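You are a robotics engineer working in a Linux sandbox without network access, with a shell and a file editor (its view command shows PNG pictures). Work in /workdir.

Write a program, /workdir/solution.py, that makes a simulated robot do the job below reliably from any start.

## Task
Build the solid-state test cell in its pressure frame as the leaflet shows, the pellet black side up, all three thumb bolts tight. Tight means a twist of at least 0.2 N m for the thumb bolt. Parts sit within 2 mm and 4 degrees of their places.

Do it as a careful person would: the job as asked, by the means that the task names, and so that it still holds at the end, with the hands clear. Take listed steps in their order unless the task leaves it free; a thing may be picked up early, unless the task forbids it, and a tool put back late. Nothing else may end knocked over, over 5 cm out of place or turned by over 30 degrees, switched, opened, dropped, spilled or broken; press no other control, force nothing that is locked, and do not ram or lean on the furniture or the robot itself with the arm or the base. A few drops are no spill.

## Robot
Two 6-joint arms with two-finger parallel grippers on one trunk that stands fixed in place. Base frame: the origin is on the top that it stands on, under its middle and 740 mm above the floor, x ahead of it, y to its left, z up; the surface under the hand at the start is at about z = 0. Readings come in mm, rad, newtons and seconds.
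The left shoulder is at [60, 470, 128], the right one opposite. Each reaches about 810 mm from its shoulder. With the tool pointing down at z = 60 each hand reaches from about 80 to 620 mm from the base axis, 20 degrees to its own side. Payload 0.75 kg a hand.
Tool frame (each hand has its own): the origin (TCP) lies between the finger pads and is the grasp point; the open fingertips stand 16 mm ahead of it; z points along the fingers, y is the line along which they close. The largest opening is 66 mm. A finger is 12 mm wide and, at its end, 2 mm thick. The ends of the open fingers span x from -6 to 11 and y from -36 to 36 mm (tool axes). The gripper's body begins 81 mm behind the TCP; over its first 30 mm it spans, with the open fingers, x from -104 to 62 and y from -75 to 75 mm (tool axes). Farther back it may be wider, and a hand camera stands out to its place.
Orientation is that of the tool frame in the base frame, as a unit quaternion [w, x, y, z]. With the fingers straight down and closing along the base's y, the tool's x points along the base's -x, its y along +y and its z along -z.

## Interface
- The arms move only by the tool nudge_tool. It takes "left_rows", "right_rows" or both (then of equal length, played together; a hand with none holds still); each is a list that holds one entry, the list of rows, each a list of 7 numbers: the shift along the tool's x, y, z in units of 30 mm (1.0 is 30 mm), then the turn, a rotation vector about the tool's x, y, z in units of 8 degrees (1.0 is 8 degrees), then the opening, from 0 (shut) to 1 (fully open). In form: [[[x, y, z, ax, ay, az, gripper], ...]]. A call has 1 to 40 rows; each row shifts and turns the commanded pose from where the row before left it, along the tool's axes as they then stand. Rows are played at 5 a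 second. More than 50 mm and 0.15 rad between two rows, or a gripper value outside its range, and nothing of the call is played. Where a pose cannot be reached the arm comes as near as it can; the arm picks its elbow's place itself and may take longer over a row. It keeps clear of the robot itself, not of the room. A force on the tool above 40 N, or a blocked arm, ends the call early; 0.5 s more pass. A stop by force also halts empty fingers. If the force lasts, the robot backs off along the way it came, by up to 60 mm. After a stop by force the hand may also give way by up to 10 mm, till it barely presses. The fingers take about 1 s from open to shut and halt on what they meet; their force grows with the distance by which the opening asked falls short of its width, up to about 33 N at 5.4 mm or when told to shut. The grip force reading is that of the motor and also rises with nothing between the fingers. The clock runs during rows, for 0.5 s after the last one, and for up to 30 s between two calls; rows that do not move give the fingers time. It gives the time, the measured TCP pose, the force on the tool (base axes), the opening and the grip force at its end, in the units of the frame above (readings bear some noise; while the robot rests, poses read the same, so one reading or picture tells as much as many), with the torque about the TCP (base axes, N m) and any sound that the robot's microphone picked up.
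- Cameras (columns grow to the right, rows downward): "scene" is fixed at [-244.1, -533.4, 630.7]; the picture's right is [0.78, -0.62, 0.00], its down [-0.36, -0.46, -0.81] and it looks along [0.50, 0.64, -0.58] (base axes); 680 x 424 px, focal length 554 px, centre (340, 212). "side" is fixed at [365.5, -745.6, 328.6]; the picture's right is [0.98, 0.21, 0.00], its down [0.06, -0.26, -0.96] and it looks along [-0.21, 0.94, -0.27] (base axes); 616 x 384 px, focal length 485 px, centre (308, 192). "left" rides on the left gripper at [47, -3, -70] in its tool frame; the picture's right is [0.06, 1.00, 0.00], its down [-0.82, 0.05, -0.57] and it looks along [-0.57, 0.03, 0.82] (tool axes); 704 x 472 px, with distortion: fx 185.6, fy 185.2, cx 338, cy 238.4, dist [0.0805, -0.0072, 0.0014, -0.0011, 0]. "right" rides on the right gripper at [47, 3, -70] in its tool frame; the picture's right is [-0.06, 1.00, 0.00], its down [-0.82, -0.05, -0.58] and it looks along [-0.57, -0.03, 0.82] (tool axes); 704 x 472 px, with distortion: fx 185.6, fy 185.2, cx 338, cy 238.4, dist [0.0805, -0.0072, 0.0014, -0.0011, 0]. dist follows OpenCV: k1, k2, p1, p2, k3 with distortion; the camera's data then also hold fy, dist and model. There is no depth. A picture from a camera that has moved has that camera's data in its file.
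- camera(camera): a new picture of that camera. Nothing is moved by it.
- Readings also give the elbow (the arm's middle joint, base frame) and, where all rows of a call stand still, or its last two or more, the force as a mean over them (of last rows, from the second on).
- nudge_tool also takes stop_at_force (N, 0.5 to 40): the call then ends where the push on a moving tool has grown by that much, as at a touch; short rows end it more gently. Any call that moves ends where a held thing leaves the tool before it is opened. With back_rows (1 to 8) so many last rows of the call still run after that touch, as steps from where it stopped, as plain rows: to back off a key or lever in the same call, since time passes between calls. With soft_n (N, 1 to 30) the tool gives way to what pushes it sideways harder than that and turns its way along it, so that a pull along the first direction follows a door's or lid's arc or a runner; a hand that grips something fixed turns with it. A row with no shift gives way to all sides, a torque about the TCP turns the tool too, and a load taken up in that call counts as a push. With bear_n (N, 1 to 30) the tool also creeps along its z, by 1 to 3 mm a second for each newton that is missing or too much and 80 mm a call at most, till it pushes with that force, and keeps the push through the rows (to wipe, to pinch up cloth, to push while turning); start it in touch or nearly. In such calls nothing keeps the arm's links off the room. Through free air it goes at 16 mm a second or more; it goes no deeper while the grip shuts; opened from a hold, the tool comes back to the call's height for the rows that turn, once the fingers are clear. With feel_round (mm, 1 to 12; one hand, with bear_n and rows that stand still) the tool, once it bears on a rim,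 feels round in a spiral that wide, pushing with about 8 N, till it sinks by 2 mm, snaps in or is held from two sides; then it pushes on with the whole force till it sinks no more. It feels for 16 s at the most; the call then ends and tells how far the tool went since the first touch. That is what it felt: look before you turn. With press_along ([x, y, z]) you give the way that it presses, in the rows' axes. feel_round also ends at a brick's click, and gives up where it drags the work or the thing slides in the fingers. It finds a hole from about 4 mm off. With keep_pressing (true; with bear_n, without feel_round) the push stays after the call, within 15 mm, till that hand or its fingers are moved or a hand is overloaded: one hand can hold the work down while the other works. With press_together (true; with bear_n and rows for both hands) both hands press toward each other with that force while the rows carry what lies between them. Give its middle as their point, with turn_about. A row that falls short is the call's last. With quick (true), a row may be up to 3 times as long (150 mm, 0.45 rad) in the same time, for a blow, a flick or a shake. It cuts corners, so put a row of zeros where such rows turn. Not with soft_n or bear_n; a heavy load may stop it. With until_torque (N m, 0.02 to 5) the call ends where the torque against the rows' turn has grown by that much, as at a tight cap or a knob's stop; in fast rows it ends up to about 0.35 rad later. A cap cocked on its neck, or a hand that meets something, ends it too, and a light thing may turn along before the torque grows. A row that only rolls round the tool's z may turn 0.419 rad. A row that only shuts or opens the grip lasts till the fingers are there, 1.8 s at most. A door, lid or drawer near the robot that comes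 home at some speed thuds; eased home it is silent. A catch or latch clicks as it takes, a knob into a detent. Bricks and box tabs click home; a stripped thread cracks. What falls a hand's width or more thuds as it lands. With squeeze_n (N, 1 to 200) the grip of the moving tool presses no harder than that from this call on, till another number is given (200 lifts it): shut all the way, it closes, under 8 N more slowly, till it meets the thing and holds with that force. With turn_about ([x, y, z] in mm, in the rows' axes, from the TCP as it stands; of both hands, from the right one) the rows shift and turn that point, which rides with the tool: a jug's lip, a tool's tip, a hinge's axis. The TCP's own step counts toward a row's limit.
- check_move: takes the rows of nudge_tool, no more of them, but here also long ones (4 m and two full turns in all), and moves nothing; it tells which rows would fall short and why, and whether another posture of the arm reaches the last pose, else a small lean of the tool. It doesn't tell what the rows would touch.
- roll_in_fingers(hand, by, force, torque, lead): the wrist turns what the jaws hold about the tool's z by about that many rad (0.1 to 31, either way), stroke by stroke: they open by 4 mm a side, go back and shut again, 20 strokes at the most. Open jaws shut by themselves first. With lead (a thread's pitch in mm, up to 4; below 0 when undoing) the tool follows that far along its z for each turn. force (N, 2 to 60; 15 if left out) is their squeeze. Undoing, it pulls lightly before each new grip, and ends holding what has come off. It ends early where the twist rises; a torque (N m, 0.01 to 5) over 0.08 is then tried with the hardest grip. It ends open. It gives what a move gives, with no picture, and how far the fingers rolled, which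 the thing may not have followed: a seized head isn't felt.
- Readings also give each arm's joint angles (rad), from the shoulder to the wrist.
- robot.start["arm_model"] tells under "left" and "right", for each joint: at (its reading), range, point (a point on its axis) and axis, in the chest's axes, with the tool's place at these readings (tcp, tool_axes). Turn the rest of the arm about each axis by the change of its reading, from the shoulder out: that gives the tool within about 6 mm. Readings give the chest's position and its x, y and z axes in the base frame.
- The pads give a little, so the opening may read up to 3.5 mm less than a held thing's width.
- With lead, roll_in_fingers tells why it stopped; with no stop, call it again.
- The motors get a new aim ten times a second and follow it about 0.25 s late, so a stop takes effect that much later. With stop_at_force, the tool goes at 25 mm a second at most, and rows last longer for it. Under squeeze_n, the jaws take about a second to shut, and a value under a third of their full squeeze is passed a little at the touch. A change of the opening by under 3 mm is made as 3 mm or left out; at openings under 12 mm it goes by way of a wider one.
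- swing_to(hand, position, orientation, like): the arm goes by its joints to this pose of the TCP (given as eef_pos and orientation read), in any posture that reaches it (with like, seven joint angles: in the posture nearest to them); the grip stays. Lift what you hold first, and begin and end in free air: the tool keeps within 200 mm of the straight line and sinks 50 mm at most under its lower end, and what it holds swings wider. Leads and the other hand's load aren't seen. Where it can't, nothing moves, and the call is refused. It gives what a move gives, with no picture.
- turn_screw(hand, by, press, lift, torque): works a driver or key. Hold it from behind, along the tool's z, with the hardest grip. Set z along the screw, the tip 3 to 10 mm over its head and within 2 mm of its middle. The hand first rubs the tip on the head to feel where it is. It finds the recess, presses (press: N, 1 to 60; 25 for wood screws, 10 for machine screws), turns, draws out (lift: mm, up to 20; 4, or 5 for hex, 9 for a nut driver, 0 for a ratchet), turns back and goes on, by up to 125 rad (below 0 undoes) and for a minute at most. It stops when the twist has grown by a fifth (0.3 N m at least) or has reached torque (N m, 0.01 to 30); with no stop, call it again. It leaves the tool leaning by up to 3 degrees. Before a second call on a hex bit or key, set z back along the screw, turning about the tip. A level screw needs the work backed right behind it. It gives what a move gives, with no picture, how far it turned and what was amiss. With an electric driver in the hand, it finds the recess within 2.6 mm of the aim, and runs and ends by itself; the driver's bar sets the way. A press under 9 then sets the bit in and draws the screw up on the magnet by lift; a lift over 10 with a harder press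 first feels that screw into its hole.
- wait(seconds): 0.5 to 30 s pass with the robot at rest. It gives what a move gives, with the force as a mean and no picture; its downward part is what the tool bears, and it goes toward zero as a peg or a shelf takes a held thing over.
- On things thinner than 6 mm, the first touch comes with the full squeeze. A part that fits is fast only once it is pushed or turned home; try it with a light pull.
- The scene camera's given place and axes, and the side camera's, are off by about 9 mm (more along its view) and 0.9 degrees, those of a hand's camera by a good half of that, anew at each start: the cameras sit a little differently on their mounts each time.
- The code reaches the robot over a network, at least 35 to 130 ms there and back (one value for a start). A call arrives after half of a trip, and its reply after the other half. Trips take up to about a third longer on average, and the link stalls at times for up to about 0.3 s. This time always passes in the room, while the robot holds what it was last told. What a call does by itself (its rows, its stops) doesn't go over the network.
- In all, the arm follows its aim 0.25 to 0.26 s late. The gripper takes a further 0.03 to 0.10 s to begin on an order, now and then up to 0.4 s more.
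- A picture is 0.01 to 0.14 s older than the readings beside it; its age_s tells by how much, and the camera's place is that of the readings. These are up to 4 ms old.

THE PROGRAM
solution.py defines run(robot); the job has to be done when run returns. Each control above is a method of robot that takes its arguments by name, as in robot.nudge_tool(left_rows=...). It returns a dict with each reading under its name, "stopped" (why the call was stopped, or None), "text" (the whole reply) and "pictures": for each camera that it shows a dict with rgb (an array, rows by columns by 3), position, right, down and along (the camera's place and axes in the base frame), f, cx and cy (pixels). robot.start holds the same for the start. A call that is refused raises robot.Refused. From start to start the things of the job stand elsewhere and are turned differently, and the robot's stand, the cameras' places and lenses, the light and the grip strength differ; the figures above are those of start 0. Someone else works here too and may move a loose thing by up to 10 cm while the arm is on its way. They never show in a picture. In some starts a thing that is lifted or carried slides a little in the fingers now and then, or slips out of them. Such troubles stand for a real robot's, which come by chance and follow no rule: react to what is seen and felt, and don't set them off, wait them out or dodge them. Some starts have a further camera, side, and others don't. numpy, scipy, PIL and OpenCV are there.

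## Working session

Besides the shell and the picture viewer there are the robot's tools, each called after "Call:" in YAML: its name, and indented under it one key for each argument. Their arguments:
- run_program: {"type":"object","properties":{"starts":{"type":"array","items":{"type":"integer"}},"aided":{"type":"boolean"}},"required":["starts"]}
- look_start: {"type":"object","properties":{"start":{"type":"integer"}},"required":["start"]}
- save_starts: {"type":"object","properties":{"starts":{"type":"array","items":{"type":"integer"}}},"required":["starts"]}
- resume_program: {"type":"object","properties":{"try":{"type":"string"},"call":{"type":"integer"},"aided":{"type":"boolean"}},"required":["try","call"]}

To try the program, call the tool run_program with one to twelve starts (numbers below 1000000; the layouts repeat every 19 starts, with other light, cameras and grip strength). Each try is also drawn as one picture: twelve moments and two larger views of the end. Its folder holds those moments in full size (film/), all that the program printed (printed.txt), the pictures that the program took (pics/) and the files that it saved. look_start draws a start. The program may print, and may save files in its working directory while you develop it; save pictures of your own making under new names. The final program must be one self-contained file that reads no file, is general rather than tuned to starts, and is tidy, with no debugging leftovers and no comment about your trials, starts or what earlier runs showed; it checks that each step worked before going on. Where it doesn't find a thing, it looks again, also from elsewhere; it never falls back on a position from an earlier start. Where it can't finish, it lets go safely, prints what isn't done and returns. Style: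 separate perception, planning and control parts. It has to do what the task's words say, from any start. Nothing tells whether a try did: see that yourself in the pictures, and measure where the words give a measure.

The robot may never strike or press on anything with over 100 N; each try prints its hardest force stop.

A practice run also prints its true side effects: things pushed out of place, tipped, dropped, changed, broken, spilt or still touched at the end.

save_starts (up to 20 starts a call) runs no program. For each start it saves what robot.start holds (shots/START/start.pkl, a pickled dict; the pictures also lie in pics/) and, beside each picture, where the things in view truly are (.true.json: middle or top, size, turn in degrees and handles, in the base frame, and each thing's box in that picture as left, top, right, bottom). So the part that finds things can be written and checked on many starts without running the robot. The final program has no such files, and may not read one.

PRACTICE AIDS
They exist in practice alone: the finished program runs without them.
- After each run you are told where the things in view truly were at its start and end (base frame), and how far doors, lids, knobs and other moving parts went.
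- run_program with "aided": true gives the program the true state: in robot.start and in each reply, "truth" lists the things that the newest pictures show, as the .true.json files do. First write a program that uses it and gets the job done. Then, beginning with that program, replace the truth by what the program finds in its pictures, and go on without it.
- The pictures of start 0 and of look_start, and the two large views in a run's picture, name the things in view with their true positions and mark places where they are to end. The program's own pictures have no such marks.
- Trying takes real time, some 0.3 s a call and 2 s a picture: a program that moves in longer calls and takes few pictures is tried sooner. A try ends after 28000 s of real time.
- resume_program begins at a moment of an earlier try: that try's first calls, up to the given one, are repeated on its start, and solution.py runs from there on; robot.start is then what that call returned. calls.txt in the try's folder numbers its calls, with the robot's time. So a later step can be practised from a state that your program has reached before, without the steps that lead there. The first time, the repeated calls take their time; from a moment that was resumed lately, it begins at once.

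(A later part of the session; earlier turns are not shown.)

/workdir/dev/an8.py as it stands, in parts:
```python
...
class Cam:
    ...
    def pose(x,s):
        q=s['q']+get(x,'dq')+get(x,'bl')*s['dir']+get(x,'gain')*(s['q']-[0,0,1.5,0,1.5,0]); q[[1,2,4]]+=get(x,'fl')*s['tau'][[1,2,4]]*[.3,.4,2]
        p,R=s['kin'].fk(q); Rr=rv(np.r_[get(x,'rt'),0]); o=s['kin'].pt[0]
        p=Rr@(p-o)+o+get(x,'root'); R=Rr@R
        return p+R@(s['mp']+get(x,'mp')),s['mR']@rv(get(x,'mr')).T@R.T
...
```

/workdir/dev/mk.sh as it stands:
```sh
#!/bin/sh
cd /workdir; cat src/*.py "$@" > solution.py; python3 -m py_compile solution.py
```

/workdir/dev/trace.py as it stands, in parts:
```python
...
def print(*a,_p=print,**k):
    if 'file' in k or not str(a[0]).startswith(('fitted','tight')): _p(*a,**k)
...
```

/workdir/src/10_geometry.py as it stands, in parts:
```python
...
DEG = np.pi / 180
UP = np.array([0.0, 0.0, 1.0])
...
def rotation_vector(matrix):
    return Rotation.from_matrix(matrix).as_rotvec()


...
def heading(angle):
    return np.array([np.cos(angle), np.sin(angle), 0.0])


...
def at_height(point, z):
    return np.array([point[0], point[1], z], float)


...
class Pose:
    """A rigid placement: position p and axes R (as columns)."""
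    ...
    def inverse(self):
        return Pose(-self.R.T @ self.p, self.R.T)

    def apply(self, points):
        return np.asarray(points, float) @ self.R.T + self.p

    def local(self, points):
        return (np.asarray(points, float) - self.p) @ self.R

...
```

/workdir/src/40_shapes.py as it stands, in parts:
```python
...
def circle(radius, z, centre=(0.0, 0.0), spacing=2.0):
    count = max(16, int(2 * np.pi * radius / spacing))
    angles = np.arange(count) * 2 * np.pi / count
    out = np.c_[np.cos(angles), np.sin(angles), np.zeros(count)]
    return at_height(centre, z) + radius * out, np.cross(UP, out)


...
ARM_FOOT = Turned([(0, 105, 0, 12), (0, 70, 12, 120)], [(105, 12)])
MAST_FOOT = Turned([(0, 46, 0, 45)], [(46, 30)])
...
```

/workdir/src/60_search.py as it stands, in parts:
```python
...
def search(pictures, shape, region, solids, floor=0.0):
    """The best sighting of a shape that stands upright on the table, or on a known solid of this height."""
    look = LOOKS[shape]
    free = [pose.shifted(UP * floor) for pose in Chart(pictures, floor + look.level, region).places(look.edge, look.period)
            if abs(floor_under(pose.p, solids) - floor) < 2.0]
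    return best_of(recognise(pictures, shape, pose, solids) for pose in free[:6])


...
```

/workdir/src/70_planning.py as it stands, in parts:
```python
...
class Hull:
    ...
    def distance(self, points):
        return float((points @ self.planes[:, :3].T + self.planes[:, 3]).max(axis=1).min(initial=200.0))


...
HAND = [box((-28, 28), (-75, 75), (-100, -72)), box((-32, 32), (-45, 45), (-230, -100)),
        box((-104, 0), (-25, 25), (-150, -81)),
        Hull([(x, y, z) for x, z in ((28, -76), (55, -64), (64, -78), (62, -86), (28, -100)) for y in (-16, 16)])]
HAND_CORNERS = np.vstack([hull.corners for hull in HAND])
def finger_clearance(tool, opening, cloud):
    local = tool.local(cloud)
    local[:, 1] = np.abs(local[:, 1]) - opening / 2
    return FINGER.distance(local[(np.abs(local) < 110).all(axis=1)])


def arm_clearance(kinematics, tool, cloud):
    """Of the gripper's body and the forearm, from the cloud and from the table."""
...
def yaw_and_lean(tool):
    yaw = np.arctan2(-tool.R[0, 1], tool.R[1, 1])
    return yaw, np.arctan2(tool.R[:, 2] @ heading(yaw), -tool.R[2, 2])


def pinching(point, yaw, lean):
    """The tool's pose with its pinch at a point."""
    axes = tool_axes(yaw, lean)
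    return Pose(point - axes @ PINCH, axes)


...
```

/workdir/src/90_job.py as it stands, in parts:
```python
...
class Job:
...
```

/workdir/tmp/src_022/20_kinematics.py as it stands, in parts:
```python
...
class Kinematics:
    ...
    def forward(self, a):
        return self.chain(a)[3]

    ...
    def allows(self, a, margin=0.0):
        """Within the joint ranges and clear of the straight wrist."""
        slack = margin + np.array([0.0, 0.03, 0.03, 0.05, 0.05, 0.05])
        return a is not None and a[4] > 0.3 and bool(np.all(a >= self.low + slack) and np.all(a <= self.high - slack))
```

```bash
cd /workdir; cp -r src tmp/src_023; cat > dev/e13.py <<'EOF'

import pickle
def run(robot):
    j=Job(robot); rng=np.random.default_rng(1); out=[]
    cloud=j.world.cloud()
    for arm in j.arms:
        K=arm.kinematics; s=np.sign(K.shoulder[1]); n=0
        while n<260:
            if n%2: p=K.shoulder*[1,1,0]+rng.uniform(90,260)*heading(-s*rng.uniform(-40,150)*DEG)
            else: p=rng.uniform(50,170)*heading(rng.uniform(0,7))
            p[2]=rng.choice([8.,20,40,110]); lean=rng.uniform(-30,62)*DEG; yaw=rng.uniform(0,7)
            tool=pinching(p,yaw,lean); a=K.inverse(tool)
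            if not K.allows(a,0.0): continue
            c=min(arm_clearance(K,tool,cloud),finger_clearance(tool,56,cloud))
            if not -5<c<70 or tool.apply(HAND_CORNERS)[:,2].min()<0: continue
            own=cloud[np.abs(cloud[:,2])<1e9]
            rows=[]; pose=K.forward(arm.angles); a0=arm.angles
            for f in np.linspace(0,1,7)[1:]:
                q=K.forward(a0+(a-a0)*f); st=pose.inverse()@q; pose=q
                rows.append(np.r_[st.p/30,rotation_vector(st.R)/(8*DEG),0.85].tolist())
            try: t=robot.check_move(**{arm.side+'_rows':[rows]})['text']
            except robot.Refused as e: t='REF '+str(e)
            out.append((arm.side,a,tool.p,tool.R,t)); n+=1
    pickle.dump(out,open('out.pkl','wb'))
EOF
sh dev/mk.sh dev/e13.py
```

```text
(no output)
```

Call:
run_program:
  starts: [0]

```text
start 0: the program ran to its end; ended at 31 s after 520 calls; force stops 0; side effects: none; picture: runs/024_start0/film.png
truly, at the start (base frame, mm): pressure frame base middle [244.0, 105.0, 11.0], turned 1.0 degrees; white insulator cup middle [195.0, 322.0, 7.0], turned -180.0 degrees; steel piston middle [198.0, 261.0, 19.0], turned 146.0 degrees; seal ring middle [324.0, 256.0, 24.0], turned -91.0 degrees; cell body middle [-5.0, 295.0, 19.0], turned 170.0 degrees; steel jacket middle [136.0, -28.0, 12.0], turned 67.0 degrees; cell pellet middle [325.0, 300.0, 25.0], turned -91.0 degrees; seal ring middle [323.0, 210.0, 24.0], turned -91.0 degrees; brass piston middle [318.0, 545.0, 12.0], turned -144.0 degrees; black insulator cap middle [391.0, -222.0, 7.0], turned -67.0 degrees; pressure plate middle [111.0, -152.0, 14.0], turned -51.0 degrees; spacer sleeve middle [252.0, -25.0, 54.0], turned -87.0 degrees; spacer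 sleeve middle [255.0, -77.0, 54.0], turned -87.0 degrees; spacer sleeve middle [258.0, -129.0, 54.0], turned -87.0 degrees; thumb bolt middle [299.0, -23.0, 63.0], turned -87.0 degrees; thumb bolt middle [304.0, -76.0, 63.0], turned -87.0 degrees
truly, at the end (base frame, mm): pressure frame base middle [244.0, 105.0, 11.0], turned 1.0 degrees; white insulator cup middle [195.0, 322.0, 7.0], turned -180.0 degrees; steel piston middle [198.0, 261.0, 19.0], turned 146.0 degrees; seal ring middle [324.0, 256.0, 24.0], turned -91.0 degrees; cell body middle [-5.0, 295.0, 19.0], turned 170.0 degrees; steel jacket middle [136.0, -28.0, 12.0], turned 67.0 degrees; cell pellet middle [325.0, 300.0, 25.0], turned -91.0 degrees; seal ring middle [323.0, 210.0, 24.0], turned -91.0 degrees; brass piston middle [318.0, 545.0, 12.0], turned -144.0 degrees; black insulator cap middle [391.0, -222.0, 7.0], turned -67.0 degrees; pressure plate middle [111.0, -152.0, 14.0], turned -51.0 degrees; spacer sleeve middle [252.0, -25.0, 54.0], turned -87.0 degrees; spacer sleeve middle [255.0, -77.0, 54.0], turned -87.0 degrees; spacer sleeve middle [258.0, -129.0, 54.0], turned -87.0 degrees; thumb bolt middle [299.0, -23.0, 63.0], turned -87.0 degrees; thumb bolt middle [304.0, -76.0, 63.0], turned -87.0 degrees
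```

```bash
cd /workdir; cat > dev/an39.py <<'EOF'
exec(open('/workdir/dev/load.py').read()); import re
class R: start=pickle.load(open('/workdir/shots/0/start.pkl','rb'))
j=Job(R); A={a.side:a for a in j.arms}; w=j.world
O=pickle.load(open('/workdir/runs/024_start0/out.pkl','rb')); rows=[]
def cl(K,tool,cloud): return min(arm_clearance(K,tool,cloud) if 0 else min(h.distance(tool.local(cloud)) for h in HAND),finger_clearance(tool,56,cloud))
for side,a,p,Rm,t in O:
    K=A[side].kinematics; tool=Pose(p,Rm); m=re.search(r'short: row ([\d, ]+)',t); bad=bool(m and '6' in m[1])
    foot=Pose(at_height(K.shoulder,0)).apply(ARM_FOOT.surface); mast=np.vstack([w.MAST,MAST_FOOT.surface])
    rows.append((bad,cl(K,tool,foot),cl(K,tool,mast),*(a/DEG),yaw_and_lean(tool)[1]/DEG,*p,side=='left'))
r=np.array(rows,float); print(len(r),r[:,0].sum(),{t[:40] for *_,t in O if t.startswith('REF')})
for name,c,o in(('foot',1,2),('mast',2,1)):
    s=r[r[:,c]<r[:,o]]; print(name,[(lo,int(s[(s[:,c]>=lo)&(s[:,c]<lo+10),0].sum()),int(((s[:,c]>=lo)&(s[:,c]<lo+10)).sum())) for lo in range(-10,90,10)])
b=r[r[:,0]>0]; b=b[np.argsort(-np.minimum(b[:,1],b[:,2]))]; print(b[:32,1:].round().astype(int))
g=r[r[:,0]==0]; print('max a2 ok',np.sort(g[:,5])[-8:])
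EOF
python3 dev/an39.py
```

```text
520 96.0 set()
foot [(-10, 22, 24), (0, 43, 52), (10, 11, 31), (20, 5, 30), (30, 0, 32), (40, 0, 30), (50, 0, 20), (60, 0, 22), (70, 0, 11), (80, 0, 5)]
mast [(-10, 8, 8), (0, 7, 13), (10, 0, 15), (20, 0, 30), (30, 0, 26), (40, 0, 48), (50, 0, 53), (60, 0, 37), (70, 0, 19), (80, 0, 5)]
[[  29  157  -34   -8  152  -40   60  143   38  116  298   31    1]
 [  25  200  -28   -9  144   -8   74  -12  -29  164  384   49    1]
 [  24  200   58  -15  155  -32   48  122   24  211 -377   20    0]
 [  22  139  -42  -11  156  -47   56  138   38   84  286   31    1]
 [  20  200    0  -23  153    1   50   46   -1  225 -468   32    0]
 [  20  200   -5  -28  152    3   61 -152    6  203 -471   52    0]
 [  18  154   61  -20  155    3   45  -82    2  134 -320   20    0]
 [  18  200  -32  -13  151   25   59 -138   25  223  455   32    1]
 [  17  200   31  -17  151  -30   65  137   31  222 -479   52    0]
 [  15  200  -64  -21  153   -6   55  -34   -9  110  329   31    1]
 [  14  200  -31  -10  149   21   64 -150   28  210  455   32    1]
 [  12  200  -17  -22  153    7   51   61   -6  219 -499   32    0]
 [  12  200  -15    7  159   61   62 -165   56  206 -349   17    0]
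 [  12  196  -66  -16  152  -31   67  140   34   25  317   52    1]
 [  11  200   -7  -29  168  -49   28   87   30  224 -562   20    0]
 [  10  200  -15   -3  147  -10   73  170   38  149  410   31    1]
 [  10  200   41   -2  154  -41   67  155   48  218 -491   30    0]
 [   9  200    6   16  142  -19   83  172   61  158 -526   28    0]
 [   8  164  -72  -21  152   10   70   20  -22  123  379   50    1]
 [   8  200    3    2  145   21   69 -162   39  183  545   19    1]
 [   8  200   13    6  145  -23   77  166   51  174 -522   30    0]
 [ 188    8  -73   28  114  -58   72  141   56    8   98   17    1]
 [   8  200   53    4  157  -51   63  162   53  230 -474   17    0]
 [   8  200  -23  -28  153  -10   58  -70   -8  188  386   51    1]
 [   8  200   38  -76  157  -14   83 -140  -22  149  478  120    1]
 [   8  200  -26  -20  153  -11   56  -42  -12  177 -562   31    0]
 [   8  200   31  -20  157  -23   49  -59  -18  213 -448   19    0]
 [   7  200   13  -22  152    6   73 -168   24  145  512   52    1]
 [   7  200  -36  -21  161   41   40   72  -26  239  444   18    1]
 [   7  200   32  -20  155   -9   49  -54   -8  202 -408   20    0]
 [   7  200   41  -20  155  -10   63  -22  -19  162 -421   30    0]
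 [   7  200   19  -32  156    1   69    5  -13  150 -434   51    0]]
max a2 ok [159.14 160.78 162.11 162.44 162.78 163.31 166.97 171.9 ]
```

```bash
cd /workdir; cat >> dev/an39.py <<'EOF'
print()
near=[(o,rr) for o,rr in zip(O,r) if rr[1]<rr[2]]
for R0,z0,z1 in((97,40,120),(97,40,170),(90,40,170),(90,60,150),(85,40,200),(100,60,140),(95,80,150)):
    res=[]
    for (side,a,p,Rm,t),rr in near:
        K=A[side].kinematics; c=np.vstack([circle(R0,z,K.shoulder,8)[0] for z in np.arange(z0,z1+1,10)]); tool=Pose(p,Rm)
        ok=rr[1]>5 and min(h.distance(tool.local(c)) for h in HAND)>5 and finger_clearance(tool,56,c)>2
        res.append((ok,rr[0]))
    res=np.array(res); print(R0,z0,z1,'bad accepted',int((res[:,0]*res[:,1]).sum()),'good rejected',int(((1-res[:,0])*(1-res[:,1])).sum()),'of',int((1-res[:,1]).sum()))
EOF
python3 dev/an39.py | tail -8
```

```text
97 40 120 bad accepted 3 good rejected 29 of 180
97 40 170 bad accepted 2 good rejected 59 of 180
90 40 170 bad accepted 4 good rejected 48 of 180
90 60 150 bad accepted 4 good rejected 38 of 180
85 40 200 bad accepted 9 good rejected 49 of 180
100 60 140 bad accepted 2 good rejected 52 of 180
95 80 150 bad accepted 4 good rejected 52 of 180
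```

```bash
cd /workdir; grep -h "TIGHTEN\|torque True\|torque False\|turn True\|RECOVER" runs/023_start50/notes.txt | cut -c1-480 | sed -n 1,26p; grep -h "torque True\|torque False" runs/023_start41/notes.txt | tail -2 | cut -c1-480
```

```text
1131 TIGHTEN left 15.0 90.0
1395   turn True 30 [0.03, 0.03, -0.08] [1.15, 0.32, -0.87] 25.3
1439   torque False 0.3:0.03 -1.5:0.17 -2.7:0.20 -4.2:0.20 -5.2:0.11 -7.4:0.14 -10.0:0.20 -10.7:0.19 -12.0:0.18 -13.3:0.21 -14.5:0.14 -16.1:0.19 -17.5:0.24 -18.5:0.25 -19.6:0.24 -20.6:0.20 -21.8:0.24 -23.2:0.33 -24.3:0.28 -25.4:0.27 -26.8:0.28 -27.7:0.25 -28.7:0.32 -30.0:0.21 -31.4:0.25 -32.2:0.21 -33.5:0.19 -34.7:0.26 -36.0:0.20 -37.1:0.22 -38.1:0.21 -39.1:0.17 -40.4:0.15 -42.7:0.25 -43.7:0.19 -45.0:0.27 -45.9:0.27 -47.4:0.30 -48.2:0.29 -49.4:0.30 -50.7:0.31 -50.8:0.01 -0.1:
1444   turn True 84 [0.11, 0.05, -0.1] [-0.12, -0.09, -0.01] 25.3
1490   torque False 0.2:-0.05 0.2:0.02 0.2:-0.04 -1.5:0.23 -2.6:0.22 -3.6:0.20 -4.8:0.24 -5.8:0.25 -7.4:0.22 -8.6:0.22 -9.5:0.25 -10.8:0.22 -11.7:0.25 -12.9:0.22 -14.0:0.18 -15.2:0.19 -16.5:0.17 -17.5:0.15 -19.6:0.15 -22.2:0.18 -23.6:0.22 -24.6:0.24 -25.6:0.21 -26.7:0.27 -27.9:0.24 -29.1:0.26 -30.1:0.33 -31.0:0.32 -32.4:0.29 -33.3:0.25 -34.7:0.25 -35.9:0.29 -37.0:0.27 -38.3:0.27 -39.4:0.22 -40.5:0.24 -41.7:0.26 -42.8:0.22 -44.0:0.20 -45.2:0.14 -47.1:0.18 -48.3:0.22 -49.4:0.19
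1496   turn True 56 [0.09, 0.04, -0.14] [-0.95, 0.5, -1.49] 25.3
1542   torque False 0.1:0.02 0.0:0.03 -1.6:0.14 -4.0:0.19 -4.6:0.22 -5.7:0.23 -7.3:0.25 -8.4:0.25 -9.2:0.29 -10.5:0.31 -11.5:0.29 -12.9:0.25 -14.1:0.25 -15.3:0.20 -16.3:0.27 -17.5:0.26 -18.5:0.26 -19.8:0.22 -21.0:0.25 -21.8:0.21 -23.2:0.20 -24.7:0.15 -26.4:0.20 -28.0:0.17 -28.8:0.24 -30.0:0.20 -31.2:0.21 -32.2:0.33 -33.1:0.31 -34.3:0.35 -35.4:0.33 -36.6:0.30 -37.8:0.29 -39.2:0.33 -40.2:0.31 -41.6:0.28 -42.2:0.28 -43.6:0.23 -44.8:0.25 -46.1:0.23 -47.1:0.21 -48.3:0.22 -49.5:0.2
1548   turn True 53 [0.05, 0.0, -0.14] [-0.26, 0.39, -0.81] 25.3
1593   torque False 0.1:0.03 -0.1:0.03 -1.6:0.20 -2.9:0.21 -4.1:0.14 -6.6:0.14 -8.4:0.18 -9.5:0.25 -10.8:0.24 -12.2:0.27 -12.9:0.28 -14.1:0.28 -15.0:0.31 -16.7:0.24 -17.9:0.29 -18.7:0.27 -19.9:0.24 -21.0:0.27 -22.3:0.27 -22.8:0.21 -24.1:0.19 -25.8:0.18 -26.8:0.14 -29.0:0.19 -29.9:0.20 -31.3:0.20 -32.5:0.19 -33.3:0.23 -34.7:0.25 -35.4:0.26 -36.7:0.29 -38.1:0.27 -39.2:0.31 -40.4:0.33 -41.2:0.30 -42.4:0.28 -43.5:0.25 -44.9:0.25 -45.8:0.29 -47.0:0.24 -48.6:0.26 -49.4:0.22 -50.9:0
1600   turn True 72 [0.05, 0.0, -0.16] [-1.14, -0.41, -0.84] 25.1
1634   torque True -1.5:0.17 -2.2:0.19 -3.8:0.16 -5.2:0.17 -6.1:0.17 -7.6:0.15 -9.5:0.14 -12.0:0.18 -12.7:0.23 -13.9:0.23 -15.2:0.25 -15.9:0.28 -17.4:0.32 -18.6:0.30 -19.5:0.29 -20.7:0.27 -22.3:0.30 -23.0:0.28 -24.4:0.23 -25.2:0.27 -26.8:0.24 -28.0:0.13 -30.2:0.20 -31.2:0.20 -32.5:0.17 -33.2:0.27 -34.7:0.23 -35.5:0.23 -36.8:0.25 -37.8:0.27 -39.1:0.29 -40.3:0.33 -41.2:0.29 -42.4:0.34 -43.6:0.36 -43.6:0.06
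1639 TIGHTEN left 30.0 90.0
1893   turn True 31 [0.07, -0.01, -0.09] [2.8, 0.31, -0.51] 25.1
1940   torque False 0.3:0.01 0.1:0.03 -1.6:0.16 -2.9:0.13 -5.1:0.18 -6.4:0.17 -7.4:0.18 -8.4:0.27 -9.5:0.23 -10.7:0.21 -11.5:0.20 -12.9:0.25 -13.9:0.22 -15.1:0.26 -16.3:0.21 -17.3:0.28 -18.7:0.28 -19.8:0.22 -20.9:0.29 -22.1:0.29 -23.3:0.25 -24.2:0.27 -25.5:0.26 -26.6:0.24 -27.7:0.27 -29.0:0.29 -30.0:0.29 -31.6:0.21 -32.7:0.12 -34.8:0.18 -35.9:0.22 -36.8:0.21 -38.0:0.23 -39.1:0.20 -40.0:0.25 -41.2:0.22 -42.6:0.33 -43.6:0.29 -44.5:0.29 -45.6:0.26 -46.9:0.21 -47.9:0.29 -49.3:0.3
1961   turn True 17 [0.08, 0.0, -0.13] [1.7, 0.06, -0.35] 25.1
2006   torque False -0.1:-0.01 -0.3:0.01 -1.4:0.28 -2.6:0.28 -3.6:0.21 -4.7:0.28 -6.3:0.27 -7.2:0.27 -8.4:0.29 -9.3:0.21 -10.7:0.25 -11.7:0.24 -12.6:0.25 -14.3:0.22 -15.4:0.21 -16.7:0.16 -17.8:0.12 -19.7:0.21 -21.1:0.13 -23.6:0.20 -24.3:0.23 -25.6:0.27 -26.8:0.29 -27.9:0.33 -28.5:0.29 -30.0:0.33 -31.4:0.25 -32.4:0.28 -33.4:0.27 -34.8:0.30 -35.7:0.30 -37.0:0.28 -38.1:0.12 -40.6:0.17 -41.5:0.16 -42.8:0.17 -43.7:0.19 -44.8:0.17 -46.1:0.21 -47.3:0.25 -48.5:0.21 -49.5:0.15 -51.5:0
2013   turn True 56 [0.08, 0.01, -0.11] [-0.84, 0.27, -0.17] 25.1
2028   torque True -0.0:0.02 -0.1:-0.01 -1.5:0.15 -3.5:0.15 -6.0:0.22 -7.0:0.21 -8.1:0.30 -9.5:0.35 -10.4:0.29 -11.4:0.36 -11.5:0.06
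2033 TIGHTEN left 0.0 180.0
2185   turn True 92 [0.06, 0.04, -0.13] [-0.65, -0.95, 0.0] 25.3
2227   torque False -1.6:0.21 -2.7:0.24 -3.9:0.24 -5.2:0.27 -6.1:0.21 -7.6:0.22 -8.5:0.24 -9.8:0.23 -10.7:0.19 -12.0:0.20 -13.1:0.16 -14.5:0.19 -15.4:0.17 -16.6:0.16 -17.8:0.16 -18.8:0.19 -20.0:0.18 -21.2:0.21 -22.2:0.20 -23.4:0.25 -24.4:0.26 -25.7:0.28 -26.7:0.28 -27.7:0.29 -29.1:0.28 -30.1:0.30 -31.2:0.27 -32.6:0.29 -33.7:0.28 -34.9:0.27 -36.0:0.27 -37.1:0.25 -38.4:0.24 -39.5:0.24 -40.5:0.19 -41.6:0.20 -43.1:0.17 -44.0:0.16 -45.0:0.15 -47.6:0.16 -48.6:0.17 -49.6:0.25 -50.9:
2231   turn True 170 [0.05, 0.04, -0.11] [0.64, -0.15, 1.37] 25.1
2270   torque False -1.5:0.16 -2.4:0.15 -4.6:0.26 -5.8:0.25 -7.0:0.26 -8.1:0.26 -9.3:0.28 -10.5:0.32 -11.6:0.30 -12.8:0.27 -14.0:0.32 -15.2:0.25 -16.3:0.22 -17.6:0.23 -18.7:0.21 -19.5:0.22 -20.7:0.19 -22.1:0.22 -23.3:0.16 -24.2:0.20 -25.7:0.15 -27.9:0.13 -30.2:0.20 -31.3:0.23 -32.6:0.22 -33.4:0.29 -34.7:0.26 -35.9:0.30 -36.7:0.30 -38.0:0.31 -39.4:0.27 -40.3:0.24 -41.6:0.22 -42.5:0.23 -43.9:0.21 -45.2:0.19 -46.0:0.22 -47.5:0.21 -48.6:0.17 -49.5:0.15 -52.0:0.18 -52.1:-0.02 0.1:
2274   turn True 165 [0.07, 0.02, -0.07] [0.33, -0.02, 0.73] 25.1
2316   torque False 0.1:-0.03 0.1:0.02 -1.8:0.23 -2.7:0.24 -3.9:0.19 -5.1:0.18 -6.2:0.10 -8.4:0.18 -9.8:0.18 -10.7:0.22 -11.7:0.24 -13.0:0.27 -14.0:0.29 -15.4:0.30 -16.1:0.32 -17.6:0.32 -18.8:0.28 -19.6:0.24 -20.9:0.27 -22.3:0.21 -23.3:0.25 -24.4:0.25 -25.5:0.20 -26.8:0.22 -28.0:0.19 -29.0:0.18 -30.2:0.17 -31.3:0.18 -32.7:0.14 -34.7:0.18 -36.0:0.24 -36.8:0.25 -38.0:0.24 -39.3:0.29 -40.5:0.31 -41.6:0.32 -42.5:0.28 -43.8:0.24 -45.1:0.24 -46.0:0.26 -47.3:0.24 -48.7:0.21 -49.5:0.
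2321   turn True 161 [0.04, 0.04, -0.02] [1.12, -0.64, 0.99] 25.1
2345   torque False -1.8:0.24 -2.8:0.15 -5.0:0.24 -6.3:0.21 -7.3:0.18 -8.7:0.22 -9.8:0.14 -11.9:0.22 -13.2:0.24 -14.1:0.18 -15.5:0.24 -16.4:0.24 -17.4:0.27 -18.8:0.26 -19.8:0.34 -20.8:0.32 -22.1:0.33 -23.0:0.34 -24.4:0.35 -25.7:0.35 -26.4:0.30 -27.7:0.33 -29.0:0.34 -30.3:0.32 -31.1:0.30 -32.5:0.24 -33.7:0.30 -34.6:0.27 -35.7:0.26 -37.1:0.30 -38.1:0.28 -39.3:0.26 -40.3:0.25 -41.6:0.23 -42.7:0.22 -44.1:0.16 -45.1:0.16 -46.3:0.24 -47.5:0.23 -48.5:0.25 -49.7:0.27 -50.7:0.27 -50.8
2361   torque True -1.5:0.15 -3.8:0.22 -4.7:0.24 -5.9:0.29 -7.0:0.33 -8.2:0.37 -8.2:0.07
```

```bash
cd /workdir; cat > dev/stats.py <<'EOF'
import glob,re,sys
# per start: feeds per take, with the end of the last feed and troubles
for f in sorted(glob.glob('/workdir/runs/%s*/notes.txt'%sys.argv[1]),key=lambda f:int(f.split('start')[1].split('/')[0])):
    out=[]; t=0
    for l in open(f):
        t=l.split()[0] if l.split() else t
        if ' TAKE ' in l:
            w=l.split('TAKE')[1].split('[')[0].split(); name={'steel piston':'stp','brass piston':'brs','lower seal ring':'r1','upper seal ring':'r2'}.get(' '.join(w[:-2]),w[-3][:3]); out.append([name+w[-2][0].upper()+w[-1]+':',0,''])
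        elif not out: continue
        elif ' feed ' in l: out[-1][1]+=1
        elif 'RECOVER' in l: out[-1][2]+='!'
        elif 'SEAT' in l and 'False' in l: out[-1][2]+='?'
        elif 'TIGHTEN' in l: w=l.split(); out.append(['T%s%d/%d:'%(w[2][0].upper(),float(w[3]),float(w[4])),0,''])
        elif ' torque ' in l and 'STOP' not in l: out[-1][1]+=1
        elif 'GIVE UP' in l: out.append(['GIVEUP(%s)'%l.split('GIVE UP')[1].strip()[:60],'',''])
    s=' '.join('%s%s%s'%tuple(o) for o in out)
    print(f.split('/')[3][4:],'t=%s'%t,s[:700])
EOF
python3 dev/stats.py 02[23]
```

```text
start19 t=2033 cupL0:1 stpL0:1 r1L0:3 bodL35:1 bodL0:4 jacR16:1 pelL0:1 r2L0:1 brsL0:1 capR16:1 sleL0:2 sleL8:1 sleR12:1 plaR16:1 bolL4:1 bolL16:8! bolL16:8! bolL16:8! bolL16:0!! bolL16:0! GIVEUP(the thumb bolt can't be found standing upright)Traceback (most recent call last):
  File "/workdir/dev/stats.py", line 10, in <module>
    elif ' feed ' in l: out[-1][1]+=1
                        ^^^^^^^^^^^^^
TypeError: can only concatenate str (not "int") to str
```

```bash
cd /workdir; sed -i "s/\[:60\],'',''\])/[:60],0,''])/" dev/stats.py; python3 dev/stats.py 023
```

```text
start38 t=436 cupL0:1 stpL0:1 r1L0:1 bodL35:0! bodL35:0! bodL35:0! bodL35:0! bodL35:0! bodL35:0! bodL35:0 GIVEUP(swing_to was refused: it found no way there; nothing moved)0
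start39 t=906 cupR-4:1 stpL-8:1 r1R4:2!? r1R0:0! r1R0:0! bodL-8:2 jacL40:1 jacL12:1 pelL8:0! pelR0:0! pelR0:0! pelR0:0! pelR0:0! pelR0:0! pelR0:0 GIVEUP(the pellet is not where it was)0
start40 t=603 cupL0:1 stpL0:1 r1L0:1 bodL35:1 bodL-8:1 jacL0:1 pelL0:6!!!!!! GIVEUP(the left hand is held back by something)0
start41 t=2372 cupL0:1 stpL0:0! stpL0:0! stpL0:1 r1L0:1 bodL0:1 jacL0:1 pelL0:1 r2L0:12! r2L0:12! r2L0:1 brsL0:0! brsL0:12! brsL0:8 capR0:1 sleR4:1 sleR0:1 sleR0:1 plaR-8:1 bolR8:1 bolR12:1 bolR0:1 TL0/180:1 TL0/180:1 TL0/180:2
start46 t=791 cupL-4:1 stpL30:1 stpL-4:1 r1L-4:1 bodL-4:1 jacL-4:1 pelL-4:1 r2L-4:0! r2L-4:0! r2L-4:0! r2L-4:0! r2L-4:0! r2L-4:0! r2L-4:0 GIVEUP(the upper seal ring is not where it was)0
start49 t=495 cupL20:1 stpL-4:0! stpL8:1 r1R4:1 bodL-4:1 jacL65:0!!!!!! GIVEUP(no arm can bring the steel jacket to its place)0
start50 t=2625 cupL61:1 cupL-8:1 stpR-20:1 r1L-8:1 bodL-12:1 jacL-8:1 pelL-8:1 r2L-8:1 brsL-8:3 capR-20:1 sleL20:1 sleL25:1 sleR8:1 plaR20:1 bolL16:1 bolL25:1 bolR20:1 TL15/90:5 TL30/90:3 TL0/180:7! TL0/180:0! TL0/180:1
start53 t=1922 cupL-16:1 stpL58:1 stpL0:1 r1L0:1 bodL0:1 jacL0:1 pelL0:1 r2L0:1 brsL0:12! brsL0:12! brsL0:12! brsL0:12! brsL0:12! brsL0:12! brsL0:11 GIVEUP(the brass piston won't go in)1
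start54 t=2004 cupL0:1 stpL0:0! stpL0:1 r1L0:1 bodL0:1 jacL16:1 pelL0:3 r2L0:12! r2L0:2 brsL0:12! brsL0:12! brsL0:12! brsL0:12! brsL0:12! brsL0:12! brsL0:11 GIVEUP(the brass piston won't go in)1
start55 t=589 cupL-16:1 stpR-8:1 r1L0:1 r1R8:0! r1R8:0! r1R8:0! r1R8:0! r1R8:0! r1R8:0 GIVEUP(the lower seal ring is not where it was)0
```

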